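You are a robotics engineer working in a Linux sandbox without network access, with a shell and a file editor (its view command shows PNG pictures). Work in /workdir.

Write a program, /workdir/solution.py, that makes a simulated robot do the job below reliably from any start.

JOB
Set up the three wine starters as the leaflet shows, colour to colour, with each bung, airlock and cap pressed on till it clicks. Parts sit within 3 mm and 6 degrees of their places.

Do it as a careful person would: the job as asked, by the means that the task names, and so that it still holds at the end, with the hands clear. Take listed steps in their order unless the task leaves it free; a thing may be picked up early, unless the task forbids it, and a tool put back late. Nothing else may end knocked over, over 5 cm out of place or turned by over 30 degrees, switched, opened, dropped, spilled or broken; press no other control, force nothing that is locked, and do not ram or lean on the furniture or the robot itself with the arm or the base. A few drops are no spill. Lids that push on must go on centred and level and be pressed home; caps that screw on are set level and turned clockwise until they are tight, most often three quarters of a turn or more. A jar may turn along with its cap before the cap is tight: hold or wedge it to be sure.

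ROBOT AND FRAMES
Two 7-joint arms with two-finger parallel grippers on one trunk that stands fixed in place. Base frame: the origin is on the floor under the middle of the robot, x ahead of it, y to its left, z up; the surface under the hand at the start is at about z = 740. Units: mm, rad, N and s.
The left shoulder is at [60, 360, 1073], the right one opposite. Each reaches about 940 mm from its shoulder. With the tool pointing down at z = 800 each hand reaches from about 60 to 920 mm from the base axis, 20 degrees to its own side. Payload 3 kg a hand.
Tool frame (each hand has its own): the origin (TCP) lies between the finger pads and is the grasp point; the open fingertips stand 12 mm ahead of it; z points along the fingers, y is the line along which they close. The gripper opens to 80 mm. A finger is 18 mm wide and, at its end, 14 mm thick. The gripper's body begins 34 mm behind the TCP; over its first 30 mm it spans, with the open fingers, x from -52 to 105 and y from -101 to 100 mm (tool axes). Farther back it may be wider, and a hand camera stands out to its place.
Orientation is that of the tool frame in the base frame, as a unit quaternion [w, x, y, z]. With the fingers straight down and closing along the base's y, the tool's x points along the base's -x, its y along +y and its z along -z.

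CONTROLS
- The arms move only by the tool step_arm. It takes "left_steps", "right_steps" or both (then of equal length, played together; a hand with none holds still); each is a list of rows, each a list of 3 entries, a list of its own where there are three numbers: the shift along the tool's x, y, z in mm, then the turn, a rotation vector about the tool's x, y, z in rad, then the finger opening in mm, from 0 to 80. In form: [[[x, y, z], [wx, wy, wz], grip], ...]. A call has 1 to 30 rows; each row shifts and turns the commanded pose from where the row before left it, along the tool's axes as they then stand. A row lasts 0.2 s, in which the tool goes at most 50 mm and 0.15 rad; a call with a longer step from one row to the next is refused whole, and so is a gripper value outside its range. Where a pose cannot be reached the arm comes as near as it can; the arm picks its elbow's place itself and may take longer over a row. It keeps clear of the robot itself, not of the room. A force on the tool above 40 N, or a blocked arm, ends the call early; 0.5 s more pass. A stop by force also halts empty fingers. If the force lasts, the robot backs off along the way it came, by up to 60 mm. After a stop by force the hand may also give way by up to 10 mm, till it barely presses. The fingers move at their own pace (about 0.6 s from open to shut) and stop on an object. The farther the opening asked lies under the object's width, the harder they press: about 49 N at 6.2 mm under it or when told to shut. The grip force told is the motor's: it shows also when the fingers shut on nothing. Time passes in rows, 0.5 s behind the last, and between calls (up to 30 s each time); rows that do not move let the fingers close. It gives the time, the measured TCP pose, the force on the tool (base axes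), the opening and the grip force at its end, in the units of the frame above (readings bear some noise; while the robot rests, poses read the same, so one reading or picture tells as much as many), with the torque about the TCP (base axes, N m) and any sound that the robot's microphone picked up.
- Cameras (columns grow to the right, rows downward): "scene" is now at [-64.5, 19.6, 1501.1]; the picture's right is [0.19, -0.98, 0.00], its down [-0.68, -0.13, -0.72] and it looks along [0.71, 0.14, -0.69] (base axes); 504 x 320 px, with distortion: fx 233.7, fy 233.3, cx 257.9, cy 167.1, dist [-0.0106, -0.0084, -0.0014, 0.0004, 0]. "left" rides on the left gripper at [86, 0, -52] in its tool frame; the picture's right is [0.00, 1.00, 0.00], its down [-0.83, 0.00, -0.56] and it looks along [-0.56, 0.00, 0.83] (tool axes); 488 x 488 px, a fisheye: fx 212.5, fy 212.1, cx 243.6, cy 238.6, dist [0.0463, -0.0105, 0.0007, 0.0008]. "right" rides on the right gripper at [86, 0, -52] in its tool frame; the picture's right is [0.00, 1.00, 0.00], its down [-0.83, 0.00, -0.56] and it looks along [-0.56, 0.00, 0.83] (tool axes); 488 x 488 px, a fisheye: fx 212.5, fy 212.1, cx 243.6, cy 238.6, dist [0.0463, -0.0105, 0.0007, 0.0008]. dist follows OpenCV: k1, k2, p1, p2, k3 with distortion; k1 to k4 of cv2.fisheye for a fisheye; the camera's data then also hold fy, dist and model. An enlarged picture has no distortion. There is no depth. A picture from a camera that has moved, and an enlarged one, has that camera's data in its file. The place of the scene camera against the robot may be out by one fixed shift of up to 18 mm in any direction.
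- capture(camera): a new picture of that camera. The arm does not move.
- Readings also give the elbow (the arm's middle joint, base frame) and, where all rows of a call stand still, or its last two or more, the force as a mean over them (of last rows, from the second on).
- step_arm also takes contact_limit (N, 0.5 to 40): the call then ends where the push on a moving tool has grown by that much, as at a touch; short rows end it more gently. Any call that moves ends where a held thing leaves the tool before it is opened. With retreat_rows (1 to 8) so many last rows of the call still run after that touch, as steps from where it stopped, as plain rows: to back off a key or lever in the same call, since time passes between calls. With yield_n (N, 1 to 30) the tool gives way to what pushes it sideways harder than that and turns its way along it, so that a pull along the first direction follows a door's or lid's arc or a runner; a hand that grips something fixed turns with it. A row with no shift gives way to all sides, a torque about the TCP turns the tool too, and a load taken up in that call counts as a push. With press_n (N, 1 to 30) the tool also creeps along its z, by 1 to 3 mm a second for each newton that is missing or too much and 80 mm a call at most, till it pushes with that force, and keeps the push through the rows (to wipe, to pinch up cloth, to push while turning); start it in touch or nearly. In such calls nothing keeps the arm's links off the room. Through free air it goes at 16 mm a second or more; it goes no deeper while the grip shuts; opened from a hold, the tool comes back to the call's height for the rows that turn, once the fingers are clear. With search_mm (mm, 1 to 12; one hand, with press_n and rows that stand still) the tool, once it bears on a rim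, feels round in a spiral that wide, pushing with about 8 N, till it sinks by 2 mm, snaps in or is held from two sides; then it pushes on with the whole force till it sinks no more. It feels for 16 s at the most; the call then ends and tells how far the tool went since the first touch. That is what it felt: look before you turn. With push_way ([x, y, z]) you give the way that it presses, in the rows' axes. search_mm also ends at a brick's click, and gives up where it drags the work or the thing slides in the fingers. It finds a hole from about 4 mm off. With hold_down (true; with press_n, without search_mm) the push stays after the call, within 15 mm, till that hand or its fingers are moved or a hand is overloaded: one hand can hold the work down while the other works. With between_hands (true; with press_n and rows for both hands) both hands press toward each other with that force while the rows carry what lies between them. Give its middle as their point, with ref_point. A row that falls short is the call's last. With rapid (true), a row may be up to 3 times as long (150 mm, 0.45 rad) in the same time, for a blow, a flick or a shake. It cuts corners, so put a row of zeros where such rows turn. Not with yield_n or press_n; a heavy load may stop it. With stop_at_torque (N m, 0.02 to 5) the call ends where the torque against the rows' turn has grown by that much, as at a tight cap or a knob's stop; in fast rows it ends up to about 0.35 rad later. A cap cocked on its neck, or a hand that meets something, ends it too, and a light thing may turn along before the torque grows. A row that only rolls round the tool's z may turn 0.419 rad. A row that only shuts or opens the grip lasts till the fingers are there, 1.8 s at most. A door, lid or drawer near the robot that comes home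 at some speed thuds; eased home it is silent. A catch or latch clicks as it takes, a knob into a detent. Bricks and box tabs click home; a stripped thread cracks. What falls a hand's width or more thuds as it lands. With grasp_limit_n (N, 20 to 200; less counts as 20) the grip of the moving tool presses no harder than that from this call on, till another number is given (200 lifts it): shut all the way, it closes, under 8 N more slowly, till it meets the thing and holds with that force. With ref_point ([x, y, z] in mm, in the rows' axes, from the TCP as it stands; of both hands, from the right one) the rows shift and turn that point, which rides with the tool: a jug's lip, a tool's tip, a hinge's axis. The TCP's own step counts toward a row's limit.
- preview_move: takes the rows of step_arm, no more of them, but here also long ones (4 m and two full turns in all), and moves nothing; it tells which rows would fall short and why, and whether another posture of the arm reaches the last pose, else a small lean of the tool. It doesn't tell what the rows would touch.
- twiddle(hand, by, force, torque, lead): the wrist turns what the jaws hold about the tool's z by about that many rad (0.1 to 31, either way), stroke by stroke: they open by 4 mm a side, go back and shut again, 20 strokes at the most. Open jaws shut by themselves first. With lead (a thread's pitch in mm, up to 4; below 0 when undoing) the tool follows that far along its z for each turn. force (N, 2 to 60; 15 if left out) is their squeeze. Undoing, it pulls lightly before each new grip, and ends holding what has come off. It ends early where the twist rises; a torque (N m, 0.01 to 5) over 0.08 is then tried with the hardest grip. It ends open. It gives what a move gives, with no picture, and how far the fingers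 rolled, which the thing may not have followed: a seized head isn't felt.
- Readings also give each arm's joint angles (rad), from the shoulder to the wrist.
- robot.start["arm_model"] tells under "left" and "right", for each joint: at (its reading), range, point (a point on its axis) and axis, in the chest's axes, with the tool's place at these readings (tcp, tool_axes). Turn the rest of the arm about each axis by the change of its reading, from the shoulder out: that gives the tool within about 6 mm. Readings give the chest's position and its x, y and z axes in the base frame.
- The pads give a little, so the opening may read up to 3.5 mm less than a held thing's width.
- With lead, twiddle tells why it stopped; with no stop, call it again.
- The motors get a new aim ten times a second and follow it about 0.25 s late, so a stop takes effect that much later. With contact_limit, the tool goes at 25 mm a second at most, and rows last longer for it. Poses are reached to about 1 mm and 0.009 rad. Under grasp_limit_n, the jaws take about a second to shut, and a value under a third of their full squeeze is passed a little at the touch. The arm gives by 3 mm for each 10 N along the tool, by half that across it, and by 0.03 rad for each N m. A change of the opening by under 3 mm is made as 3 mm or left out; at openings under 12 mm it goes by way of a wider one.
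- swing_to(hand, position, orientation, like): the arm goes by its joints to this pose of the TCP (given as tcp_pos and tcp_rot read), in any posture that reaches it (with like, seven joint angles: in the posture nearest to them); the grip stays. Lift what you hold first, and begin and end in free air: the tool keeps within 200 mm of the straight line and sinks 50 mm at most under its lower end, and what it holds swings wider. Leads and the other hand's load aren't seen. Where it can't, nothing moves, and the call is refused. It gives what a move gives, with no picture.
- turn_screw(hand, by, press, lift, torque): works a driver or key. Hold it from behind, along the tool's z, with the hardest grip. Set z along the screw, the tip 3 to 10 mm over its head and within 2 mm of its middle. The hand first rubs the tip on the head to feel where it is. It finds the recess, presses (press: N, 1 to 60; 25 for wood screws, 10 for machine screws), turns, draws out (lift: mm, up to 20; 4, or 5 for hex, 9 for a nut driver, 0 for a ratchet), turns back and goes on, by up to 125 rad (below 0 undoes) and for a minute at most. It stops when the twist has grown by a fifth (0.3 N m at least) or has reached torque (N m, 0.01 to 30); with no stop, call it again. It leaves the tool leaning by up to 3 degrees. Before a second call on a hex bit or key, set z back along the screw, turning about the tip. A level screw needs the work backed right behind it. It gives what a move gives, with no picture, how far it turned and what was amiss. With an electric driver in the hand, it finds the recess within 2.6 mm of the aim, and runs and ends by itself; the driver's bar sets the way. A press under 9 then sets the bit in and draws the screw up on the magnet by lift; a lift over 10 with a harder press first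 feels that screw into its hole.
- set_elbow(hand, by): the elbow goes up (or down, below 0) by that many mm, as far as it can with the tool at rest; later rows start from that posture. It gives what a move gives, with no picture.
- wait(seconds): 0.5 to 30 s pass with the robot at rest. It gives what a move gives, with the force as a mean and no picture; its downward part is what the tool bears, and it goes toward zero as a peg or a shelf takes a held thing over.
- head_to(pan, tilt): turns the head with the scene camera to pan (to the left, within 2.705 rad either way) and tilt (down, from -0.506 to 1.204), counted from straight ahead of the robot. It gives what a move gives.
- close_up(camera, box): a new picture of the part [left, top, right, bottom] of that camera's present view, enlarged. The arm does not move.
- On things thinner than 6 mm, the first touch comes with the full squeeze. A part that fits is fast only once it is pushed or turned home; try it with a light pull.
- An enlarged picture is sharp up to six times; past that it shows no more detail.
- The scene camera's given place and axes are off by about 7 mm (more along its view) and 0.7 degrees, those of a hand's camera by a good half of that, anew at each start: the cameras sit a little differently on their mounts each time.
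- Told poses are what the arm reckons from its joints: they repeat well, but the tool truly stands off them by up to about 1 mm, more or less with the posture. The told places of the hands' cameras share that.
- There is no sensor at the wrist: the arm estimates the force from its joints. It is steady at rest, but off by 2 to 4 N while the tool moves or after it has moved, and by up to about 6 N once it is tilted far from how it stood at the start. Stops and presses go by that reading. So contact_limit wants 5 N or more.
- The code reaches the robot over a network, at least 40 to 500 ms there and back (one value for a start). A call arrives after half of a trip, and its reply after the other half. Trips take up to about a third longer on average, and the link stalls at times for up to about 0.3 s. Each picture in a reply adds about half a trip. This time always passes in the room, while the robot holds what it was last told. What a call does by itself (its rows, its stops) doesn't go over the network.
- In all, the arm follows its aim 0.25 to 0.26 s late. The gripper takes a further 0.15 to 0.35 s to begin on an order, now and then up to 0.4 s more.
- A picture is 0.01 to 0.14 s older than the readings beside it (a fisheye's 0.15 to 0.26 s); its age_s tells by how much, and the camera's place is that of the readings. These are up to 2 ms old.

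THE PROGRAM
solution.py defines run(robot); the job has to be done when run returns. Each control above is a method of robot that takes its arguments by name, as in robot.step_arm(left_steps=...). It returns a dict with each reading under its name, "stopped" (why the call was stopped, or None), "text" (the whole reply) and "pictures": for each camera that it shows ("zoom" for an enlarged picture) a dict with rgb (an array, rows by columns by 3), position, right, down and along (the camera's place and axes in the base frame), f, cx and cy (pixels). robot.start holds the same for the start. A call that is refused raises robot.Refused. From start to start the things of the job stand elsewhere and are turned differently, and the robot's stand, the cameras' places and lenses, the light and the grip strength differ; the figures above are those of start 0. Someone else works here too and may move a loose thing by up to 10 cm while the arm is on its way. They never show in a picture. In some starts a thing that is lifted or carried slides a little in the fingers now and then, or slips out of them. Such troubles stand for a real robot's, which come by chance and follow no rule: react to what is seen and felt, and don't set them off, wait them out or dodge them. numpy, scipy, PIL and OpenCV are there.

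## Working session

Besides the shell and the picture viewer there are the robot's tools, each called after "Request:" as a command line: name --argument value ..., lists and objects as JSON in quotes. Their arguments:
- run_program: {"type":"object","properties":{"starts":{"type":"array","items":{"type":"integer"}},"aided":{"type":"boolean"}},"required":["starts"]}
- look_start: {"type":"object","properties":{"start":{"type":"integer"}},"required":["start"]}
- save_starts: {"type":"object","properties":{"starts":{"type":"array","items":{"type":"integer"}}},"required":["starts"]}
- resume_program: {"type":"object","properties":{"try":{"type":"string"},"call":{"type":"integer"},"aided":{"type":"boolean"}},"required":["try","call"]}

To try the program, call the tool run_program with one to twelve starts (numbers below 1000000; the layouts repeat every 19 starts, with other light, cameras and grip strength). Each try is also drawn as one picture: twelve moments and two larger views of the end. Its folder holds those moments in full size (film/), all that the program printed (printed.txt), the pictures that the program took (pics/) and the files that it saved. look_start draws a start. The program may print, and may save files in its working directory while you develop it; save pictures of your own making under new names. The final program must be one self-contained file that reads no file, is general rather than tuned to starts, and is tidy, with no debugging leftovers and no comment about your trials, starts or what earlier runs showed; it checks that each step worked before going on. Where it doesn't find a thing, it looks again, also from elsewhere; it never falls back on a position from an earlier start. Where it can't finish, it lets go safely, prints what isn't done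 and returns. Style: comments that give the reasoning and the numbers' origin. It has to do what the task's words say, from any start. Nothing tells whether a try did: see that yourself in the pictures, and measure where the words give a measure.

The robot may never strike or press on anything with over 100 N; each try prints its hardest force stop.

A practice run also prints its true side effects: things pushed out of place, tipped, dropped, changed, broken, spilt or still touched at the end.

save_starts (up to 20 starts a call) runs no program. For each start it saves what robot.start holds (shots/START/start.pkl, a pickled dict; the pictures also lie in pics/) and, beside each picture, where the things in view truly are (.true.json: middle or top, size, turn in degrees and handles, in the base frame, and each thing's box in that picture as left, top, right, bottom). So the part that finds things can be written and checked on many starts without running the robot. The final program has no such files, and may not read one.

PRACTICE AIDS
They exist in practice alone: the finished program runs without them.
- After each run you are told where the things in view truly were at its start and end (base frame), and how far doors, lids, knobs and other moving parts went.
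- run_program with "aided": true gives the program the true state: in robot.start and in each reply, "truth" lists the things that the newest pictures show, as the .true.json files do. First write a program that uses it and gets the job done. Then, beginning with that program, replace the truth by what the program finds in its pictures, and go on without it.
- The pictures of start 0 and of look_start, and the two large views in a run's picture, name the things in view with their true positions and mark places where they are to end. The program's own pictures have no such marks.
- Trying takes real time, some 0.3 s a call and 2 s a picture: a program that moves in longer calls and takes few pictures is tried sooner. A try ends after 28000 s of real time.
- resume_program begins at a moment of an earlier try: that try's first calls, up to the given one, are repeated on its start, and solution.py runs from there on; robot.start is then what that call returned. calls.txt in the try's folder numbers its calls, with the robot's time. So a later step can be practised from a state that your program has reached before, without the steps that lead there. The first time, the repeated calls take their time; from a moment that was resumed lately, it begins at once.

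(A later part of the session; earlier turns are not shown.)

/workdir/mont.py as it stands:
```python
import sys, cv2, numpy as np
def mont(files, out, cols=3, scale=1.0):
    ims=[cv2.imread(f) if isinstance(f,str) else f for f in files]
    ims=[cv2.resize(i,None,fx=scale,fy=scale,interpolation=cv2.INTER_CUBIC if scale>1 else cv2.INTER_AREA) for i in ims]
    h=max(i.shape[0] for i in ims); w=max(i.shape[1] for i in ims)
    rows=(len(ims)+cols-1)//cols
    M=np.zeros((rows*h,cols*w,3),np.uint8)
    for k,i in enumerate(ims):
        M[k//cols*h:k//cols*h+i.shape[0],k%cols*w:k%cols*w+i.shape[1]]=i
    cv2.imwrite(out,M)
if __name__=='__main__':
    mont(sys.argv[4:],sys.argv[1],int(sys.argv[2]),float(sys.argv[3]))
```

View /tmp/m.png

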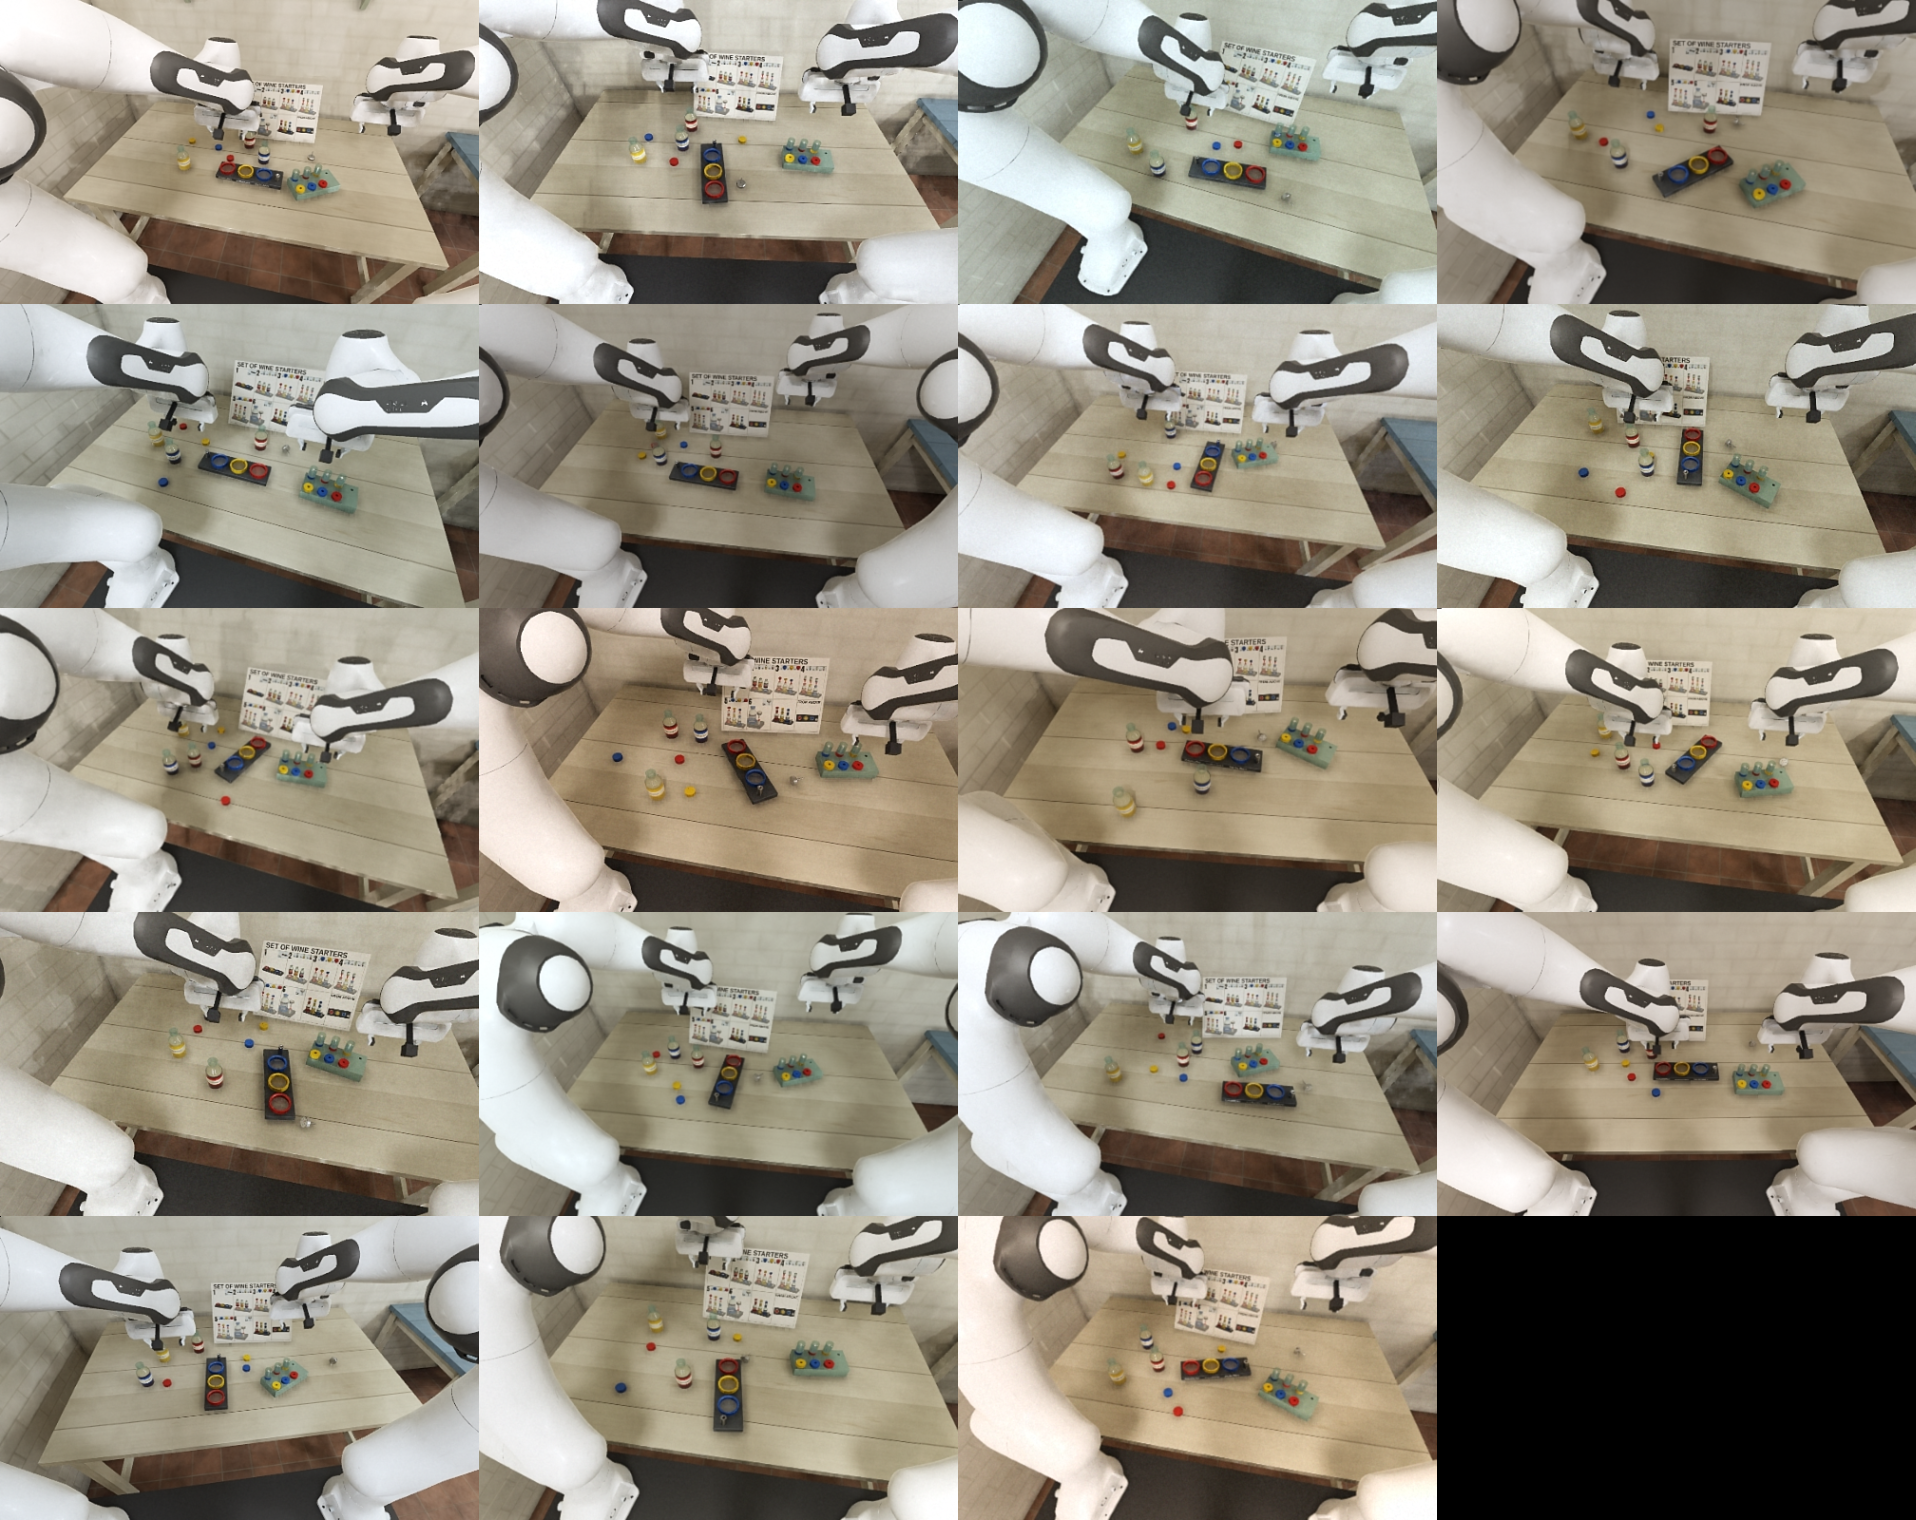

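```bash
cd /workdir; cat > solution.py <<'EOF'
import numpy as np, pickle
def run(robot):
    for b in ([240,35,300,75],[290,35,350,75],[240,80,300,120],[290,80,350,120]):
        r = robot.close_up(camera='scene', box=b)
    r = robot.close_up(camera='scene', box=[285,110,345,150])
EOF
```

```text
(no output)
```

Request:
run_program --starts '[3]'

```text
start 3: the program ran to its end; ended at 3 s after 5 calls; force stops 0; side effects: none; picture: runs/003_start3/film.png
truly, at the start (base frame, mm): bottle warming block middle [469.0, 92.0, 770.0], turned 133.0 degrees; damson starter bottle middle [707.0, 68.0, 800.0], turned 84.0 degrees; elderflower starter bottle middle [554.0, 588.0, 800.0], turned 0.0 degrees; bilberry starter bottle middle [448.0, 369.0, 800.0], turned -150.0 degrees; dial thermometer middle [759.0, -57.0, 758.0], turned 160.0 degrees; red bung middle [450.0, -224.0, 779.0], turned -56.0 degrees; red airlock middle [468.0, -150.0, 799.0], turned -56.0 degrees; red airlock cap middle [535.0, 476.0, 748.0], turned -67.0 degrees; yellow bung middle [392.0, -138.0, 779.0], turned -56.0 degrees; yellow airlock middle [497.0, -193.0, 799.0], turned -56.0 degrees; yellow airlock cap middle [663.0, 277.0, 748.0], turned 129.0 degrees; blue bung middle [421.0, -181.0, 779.0], turned -56.0 degrees; blue airlock middle [439.0, -107.0, 799.0], turned -56.0 degrees; blue airlock cap middle [738.0, 339.0, 748.0], turned -76.0 degrees; draining block middle [459.0, -187.0, 760.0], turned -56.0 degrees
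truly, at the end (base frame, mm): bottle warming block middle [469.0, 92.0, 770.0], turned 133.0 degrees; damson starter bottle middle [707.0, 68.0, 800.0], turned 84.0 degrees; elderflower starter bottle middle [554.0, 588.0, 800.0], turned 0.0 degrees; bilberry starter bottle middle [448.0, 369.0, 800.0], turned -150.0 degrees; dial thermometer middle [759.0, -57.0, 758.0], turned 160.0 degrees; red bung middle [450.0, -224.0, 779.0], turned -56.0 degrees; red airlock middle [468.0, -150.0, 799.0], turned -56.0 degrees; red airlock cap middle [535.0, 476.0, 748.0], turned -67.0 degrees; yellow bung middle [392.0, -138.0, 779.0], turned -56.0 degrees; yellow airlock middle [497.0, -193.0, 799.0], turned -56.0 degrees; yellow airlock cap middle [663.0, 277.0, 748.0], turned 129.0 degrees; blue bung middle [421.0, -181.0, 779.0], turned -56.0 degrees; blue airlock middle [439.0, -107.0, 799.0], turned -56.0 degrees; blue airlock cap middle [738.0, 339.0, 748.0], turned -76.0 degrees; draining block middle [459.0, -187.0, 760.0], turned -56.0 degrees
```

Request:
look_start --start 8

```text
time: 0.0
left_tcp_pos: [475.6, 378.3, 1006.0]
left_tcp_rot: [0.0, 0.0, 1.0, 0.0]
left_wrist_force: [0.0, 0.0, 0.0]
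left_torque: [0.0, 0.0, 0.0]
left_grip_width: 80.0
left_grip_force: 0.0
left_joint angles: [-0.065, -0.311, 0.021, 2.587, 0.009, 0.866, -0.051]
left_elbow: [42.2, 357.0, 1399.1]
right_tcp_pos: [480.5, -62.5, 997.1]
right_tcp_rot: [0.0, -0.001, 1.0, -0.001]
right_wrist_force: [0.0, 0.0, 0.0]
right_torque: [0.0, 0.0, 0.0]
right_grip_width: 80.0
right_grip_force: 0.0
right_joint angles: [0.539, -0.005, 0.075, 2.278, 0.0, 0.869, 0.614]
right_elbow: [126.0, -313.1, 1388.9]
chest position: [-0.1, 0.2, 1073.0]
chest axes: [[1.0, 0.0, 0.0], [0.0, 1.0, 0.0], [0.0, 0.0, 1.0]]
head pan, tilt: [0.279, 0.846]
pictures: runs/004_start8/pics/000_scene.png, runs/004_start8/pics/000_right.png, runs/004_start8/pics/000_left.png
```

```bash
cd /workdir; python3 mont.py /tmp/m.png 2 1.7 runs/003_start3/pics/00[1-4]_zoom.png; python3 mont.py /tmp/m2.png 2 1.7 runs/004_start8/pics/000_*.png runs/003_start3/pics/005_zoom.png
```

```text
(no output)
```

View /tmp/m.png

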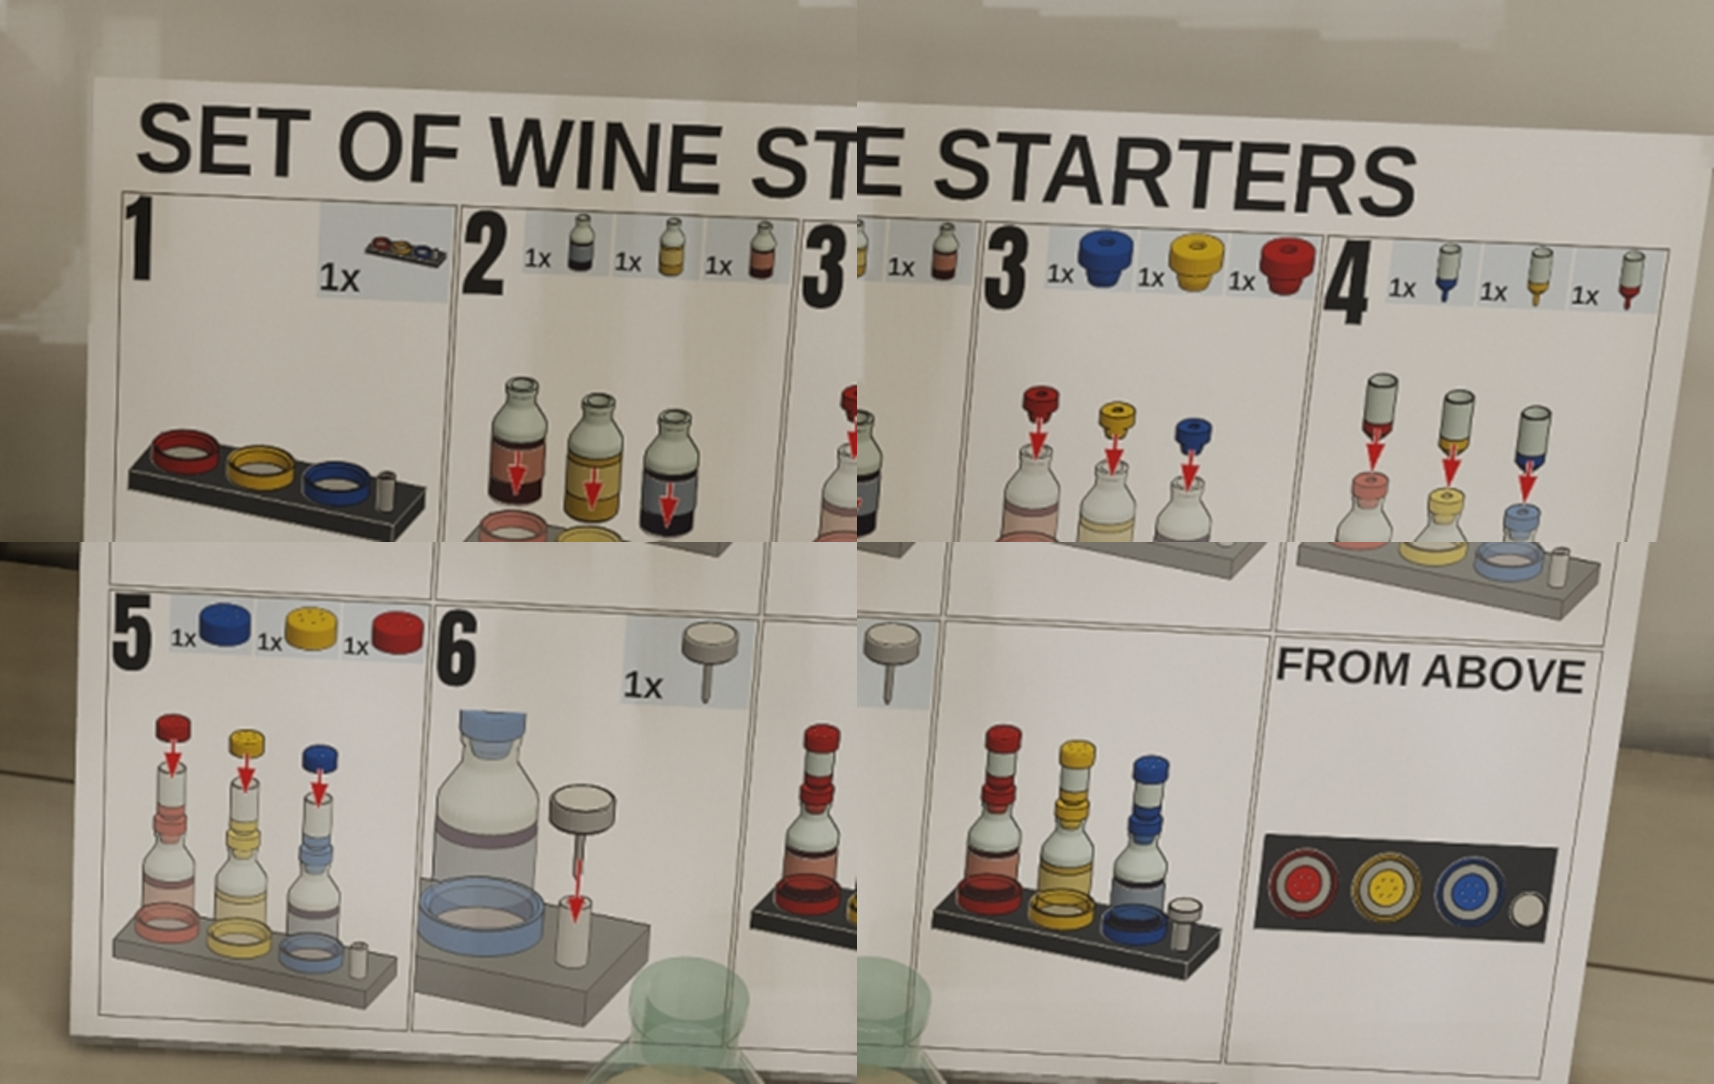

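View /workdir/runs/003_start3/film.png

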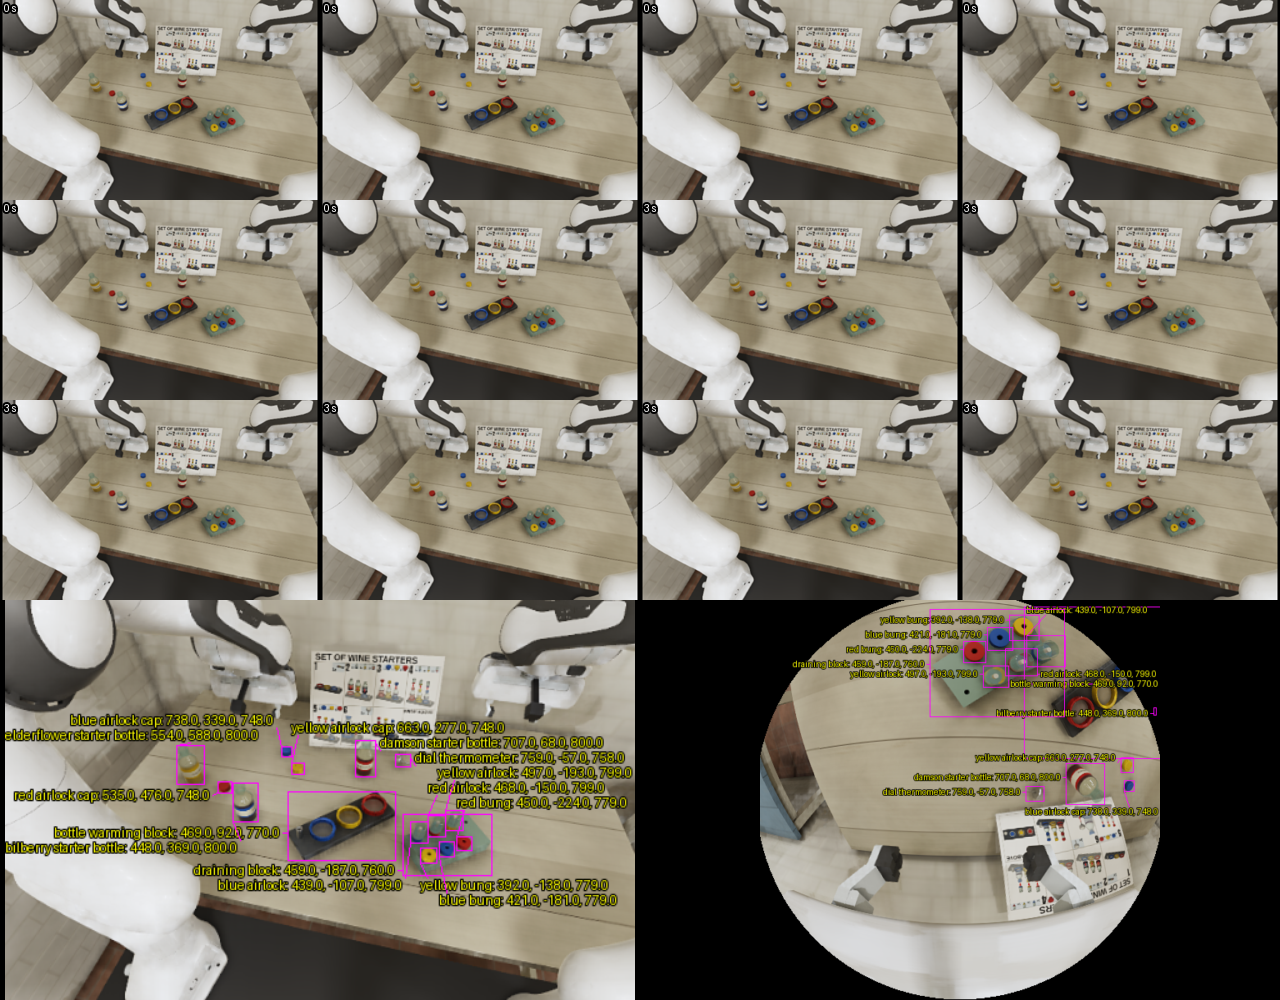

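```bash
mkdir -p /workdir/dev; cd /workdir; cat > dev/base.py <<'EOF'
import time, pickle
import numpy as np, cv2
from scipy.spatial.transform import Rotation as Rot
DOWN = np.diag([-1., 1., -1.])
def rotv(v): return Rot.from_rotvec(v).as_matrix()
def logr(R): return Rot.from_matrix(R).as_rotvec()
def tool_rot(yaw, tilt=0.):
    return rotv([0,0,yaw]) @ DOWN @ rotv([0,tilt,0])
def project(pic, P):
    Rc = np.array([pic['right'], pic['down'], pic['along']])
    q = (np.atleast_2d(P) - pic['position']) @ Rc.T
    if pic.get('model') == 'fisheye':
        r = np.hypot(q[:,0], q[:,1]); th = np.arctan2(r, q[:,2]); k = pic['dist']
        d = th*(1+k[0]*th**2+k[1]*th**4+k[2]*th**6+k[3]*th**8)
        xy = q[:,:2]*(d/np.maximum(r,1e-9))[:,None]
    else:
        xy = q[:,:2]/q[:,2:]
    return xy*[pic['f'], pic.get('fy', pic['f'])] + [pic['cx'], pic['cy']]
class B:
    def __init__(s, robot):
        s.robot = robot; s.r = dict(robot.start); s.grip={'left':80,'right':80}; s.log=[]; s.pics=dict(robot.start['pictures'])
    def call(s, name, **kw):
        t=time.time()
        r = getattr(s.robot, name)(**kw)
        s.r.update(r); s.pics.update(r.get('pictures') or {})
        print(name, {k:(v if 'steps' not in k else len(v)) for k,v in kw.items()}, 'stopped', r.get('stopped'), list(r.get('pictures') or {}), 'rt %.1f'%(time.time()-t))
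        return r
    def pose(s, h):
        w,x,y,z = s.r[h+'_tcp_rot']
        return np.array(s.r[h+'_tcp_pos'], float), Rot.from_quat([x,y,z,w]).as_matrix()
    def rows(s, h, way, step=40, turn=0.14, grip=None):
        p,R = s.pose(h); rows=[]
        if grip is not None: s.grip[h]=grip
        for p1,R1 in way:
            p1=np.array(p1,float); w = logr(R.T@R1)
            n = max(1,int(np.ceil(max(np.linalg.norm(p1-p)/step, np.linalg.norm(w)/turn))))
            d=(p1-p)/n
            for i in range(n):
                rows.append([(R.T@d).tolist(), (w/n).tolist(), s.grip[h]]); R = R@rotv(w/n)
            p=p1
        return rows
    def move(s, h, way, step=40, turn=0.14, grip=None, **kw):
        rows = s.rows(h, way, step, turn, grip)
        for i in range(0,len(rows),30):
            r = s.call('step_arm', **{h+'_steps': rows[i:i+30]}, **kw)
            if r['stopped']: break
        p,R=s.pose(h)
        print('   err', np.round(p-way[-1][0],1), np.round(logr(R.T@way[-1][1]),3), 'F', s.r[h+'_wrist_force'], 'w', s.r[h+'_grip_width'], s.r[h+'_grip_force'], s.r[h+'_joint angles'])
        return r
    def campic(s, h):
        p,R = s.pose(h); pic = dict(s.robot.start['pictures'][h])
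        pic['position']=p+R@[86,0,-52]; pic['right']=R@[0,1,0]; pic['down']=R@[-.827,0,-.562]; pic['along']=R@[-.562,0,.827]
        return pic
    def zoom(s, h, P, rad):
        pic = s.campic(h); uv = project(pic, P)[0]; w = max(41, rad/np.linalg.norm(P-pic['position'])*pic['f'])
        uv=np.clip(uv,w,488-w)
        r = s.call('close_up', camera=h, box=[int(uv[0]-w),int(uv[1]-w),int(uv[0]+w),int(uv[1]+w)])
        return r['pictures']['zoom']
    def T(s, name):
        for t in s.r['truth']:
            if t['name']==name: return t
EOF
cat > dev/e1.py <<'EOF'
def run(robot):
    b=B(robot); T={t['name']:np.array(t['centre']) for t in robot.start['truth']}
    r=b.move('left',[([560,400,1050],tool_rot(0))]); print(r['text']); print(r.keys())
    r=b.call('preview_move', left_steps=b.rows('left',[([900,400,1050],tool_rot(0))],step=100)); print(r)
    r=b.call('preview_move', left_steps=b.rows('left',[([560,400,1050],tool_rot(2.8))],step=100,turn=0.5)); print(r)
    r=b.call('preview_move', left_steps=b.rows('left',[([560,400,1050],tool_rot(-2.8))],step=100,turn=0.5)); print(r)
    r=b.call('preview_move', left_steps=b.rows('left',[([560,-290,1050],tool_rot(0))],step=100,turn=0.5)); print(r)
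    r=b.call('capture',camera='left'); print(r.keys(), r['text'])
    P=T['elderflower starter bottle']
    b.move('left',[(P+[0,0,200],tool_rot(0)),(P+[0,0,120],tool_rot(0))])
    b.call('capture',camera='left'); b.zoom('left',P,80)
    b.move('left',[(P+[-60,0,100],tool_rot(0))])
    b.zoom('left',P,80)
    P=T['dial thermometer']
    b.move('right',[(P+[-50,-50,200],tool_rot(0)),(P+[-30,0,70],tool_rot(0))])
    b.call('capture',camera='right'); b.zoom('right',P,40)
    P=T['red airlock']
    b.move('right',[(T['dial thermometer']+[-50,-50,200],tool_rot(0)),(P+[0,0,150],tool_rot(0)),(P+[0,0,90],tool_rot(0))])
    b.call('capture',camera='right'); b.zoom('right',P,100); b.zoom('right',P,45)
    b.move('right',[([550,-350,1000],tool_rot(0))])
    P=T['bottle warming block']
    b.move('left',[([600,350,1000],tool_rot(0)),(P+[0,0,200],tool_rot(0)),(P+[0,0,150],tool_rot(0))])
    b.call('capture',camera='left'); b.zoom('left',P,160); b.zoom('left',P+[0,-100,0],70)
EOF
cat dev/base.py dev/e1.py > solution.py
```

```text
(no output)
```

Request:
run_program --starts '[0]' --aided true

```text
start 0: the program ran to its end; ended at 22 s after 23 calls; force stops 0; side effects: none; picture: runs/005_start0/film.png
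truly, at the start (base frame, mm): bottle warming block middle [619.0, 134.0, 770.0], turned -93.0 degrees; damson starter bottle middle [839.0, 176.0, 800.0], turned -88.0 degrees; elderflower starter bottle middle [625.0, 453.0, 800.0], turned -47.0 degrees; bilberry starter bottle middle [736.0, 85.0, 800.0], turned 55.0 degrees; dial thermometer middle [803.0, -147.0, 764.0], turned -101.0 degrees; red bung middle [598.0, -184.0, 779.0], turned -63.0 degrees; red airlock middle [625.0, -112.0, 799.0], turned -63.0 degrees; red airlock cap middle [717.0, 250.0, 748.0], turned -77.0 degrees; yellow bung middle [551.0, -91.0, 779.0], turned -63.0 degrees; yellow airlock middle [648.0, -159.0, 799.0], turned -63.0 degrees; yellow airlock cap middle [810.0, 487.0, 748.0], turned 164.0 degrees; blue bung middle [575.0, -138.0, 779.0], turned -63.0 degrees; blue airlock middle [601.0, -66.0, 799.0], turned -63.0 degrees; blue airlock cap middle [786.0, 331.0, 748.0], turned -72.0 degrees; draining block middle [612.0, -148.0, 760.0], turned -63.0 degrees
truly, at the end (base frame, mm): bottle warming block middle [619.0, 134.0, 770.0], turned -93.0 degrees; damson starter bottle middle [839.0, 176.0, 800.0], turned -88.0 degrees; elderflower starter bottle middle [625.0, 453.0, 800.0], turned -47.0 degrees; bilberry starter bottle middle [736.0, 85.0, 800.0], turned 55.0 degrees; dial thermometer middle [803.0, -147.0, 764.0], turned -101.0 degrees; red bung middle [598.0, -184.0, 779.0], turned -63.0 degrees; red airlock middle [625.0, -112.0, 799.0], turned -63.0 degrees; red airlock cap middle [717.0, 250.0, 748.0], turned -77.0 degrees; yellow bung middle [551.0, -91.0, 779.0], turned -63.0 degrees; yellow airlock middle [648.0, -159.0, 799.0], turned -63.0 degrees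; yellow airlock cap middle [810.0, 487.0, 748.0], turned 164.0 degrees; blue bung middle [575.0, -138.0, 779.0], turned -63.0 degrees; blue airlock middle [601.0, -66.0, 799.0], turned -63.0 degrees; blue airlock cap middle [786.0, 331.0, 748.0], turned -72.0 degrees; draining block middle [612.0, -148.0, 760.0], turned -63.0 degrees; leaflet middle [1014.0, 48.0, 873.0], turned -87.0 degrees
-63.0, 'tilt': 0, 'foot_top_z': [766.0, 793.0]}, {'name': 'blue airlock', 'centre': [601.0, -66.0, 799.0], 'size': [30.0, 30.0, 78.0], 'yaw': -63.0, 'tilt': 0, 'foot_top_z': [760.0, 838.0]}, {'name': 'blue airlock cap', 'centre': [786.0, 331.0, 748.0], 'size': [37.0, 36.0, 16.0], 'yaw': -72.0, 'tilt': 0, 'foot_top_z': [740.0, 756.0]}, {'name': 'draining block', 'centre': [612.0, -148.0, 760.0], 'size': [200.0, 100.0, 40.0], 'yaw': -63.0, 'tilt': 0, 'foot_top_z': [740.0, 780.0]}], 'pictures': {}}
capture {'camera': 'left'} stopped None ['left'] rt 3.1
dict_keys(['stopped', 'text', 'taken', 'truth', 'pictures']) taken
step_arm {'left_steps': 5} stopped None [] rt 4.2
   err [ 0.7  0.3 -0.3] [0. 0. 0.] F [-0.2, -0.4, -0.5] w 80.1 0.1 [-0.002, 0.281, -0.166, 2.124, 0.068, 0.744, -0.209]
capture {'camera': 'left'} stopped None ['left'] rt 2.7
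close_up {'camera': 'left', 'box': [154, 121, 331, 298]} stopped None ['zoom'] rt 2.4
step_arm {'left_steps': 2} stopped None [] rt 2.4
   err [-0.4 -0.9  0.3] [0.    0.004 0.   ] F [0.0, -1.2, -0.1] w 80.1 0.0 [-0.002, 0.168, -0.175, 2.354, 0.051, 0.62, -0.216]
close_up {'camera': 'left', 'box': [164, 193, 325, 354]} stopped None ['zoom'] rt 1.8
step_arm {'right_steps': 10} stopped None [] rt 5.4
   err [0.7 0.  0.4] [0.    0.002 0.   ] F [0.8, 0.4, 1.6] w 80.1 0.0 [0.244, 0.904, 0.063, 1.306, -0.061, 0.932, 0.319]
capture {'camera': 'right'} stopped None ['right'] rt 2.8
close_up {'camera': 'right', 'box': [193, 221, 294, 322]} stopped None ['zoom'] rt 2.0
step_arm {'right_steps': 10} stopped None [] rt 5.8
   err [-0.8 -0.2 -0.4] [0.    0.    0.002] F [-1.7, 0.4, 0.6] w 80.1 0.1 [0.312, 0.442, 0.106, 1.963, -0.068, 0.738, 0.457]
capture {'camera': 'right'} stopped None ['right'] rt 1.6
close_up {'camera': 'right', 'box': [115, 100, 371, 356]} stopped None ['zoom'] rt 2.1
close_up {'camera': 'right', 'box': [186, 171, 301, 286]} stopped None ['zoom'] rt 1.9
step_arm {'right_steps': 7} stopped None [] rt 4.5
   err [-0.1 -0.5  0. ] [0.002 0.002 0.002] F [0.1, 0.9, 0.6] w 80.1 0.0 [0.052, -0.082, -0.033, 2.363, 0.0, 0.859, 0.017]
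step_arm {'left_steps': 12} stopped None [] rt 7.6
   err [ 1.2  0.  -1. ] [0.004 0.002 0.002] F [-0.5, 0.3, -0.5] w 80.1 0.0 [0.323, 0.356, 0.063, 2.007, -0.037, 0.78, 0.41]
capture {'camera': 'left'} stopped None ['left'] rt 2.0
close_up {'camera': 'left', 'box': [87, 40, 398, 352]} stopped None ['zoom'] rt 2.0
close_up {'camera': 'left', 'box': [88, 136, 212, 260]} stopped None ['zoom'] rt 2.1
```

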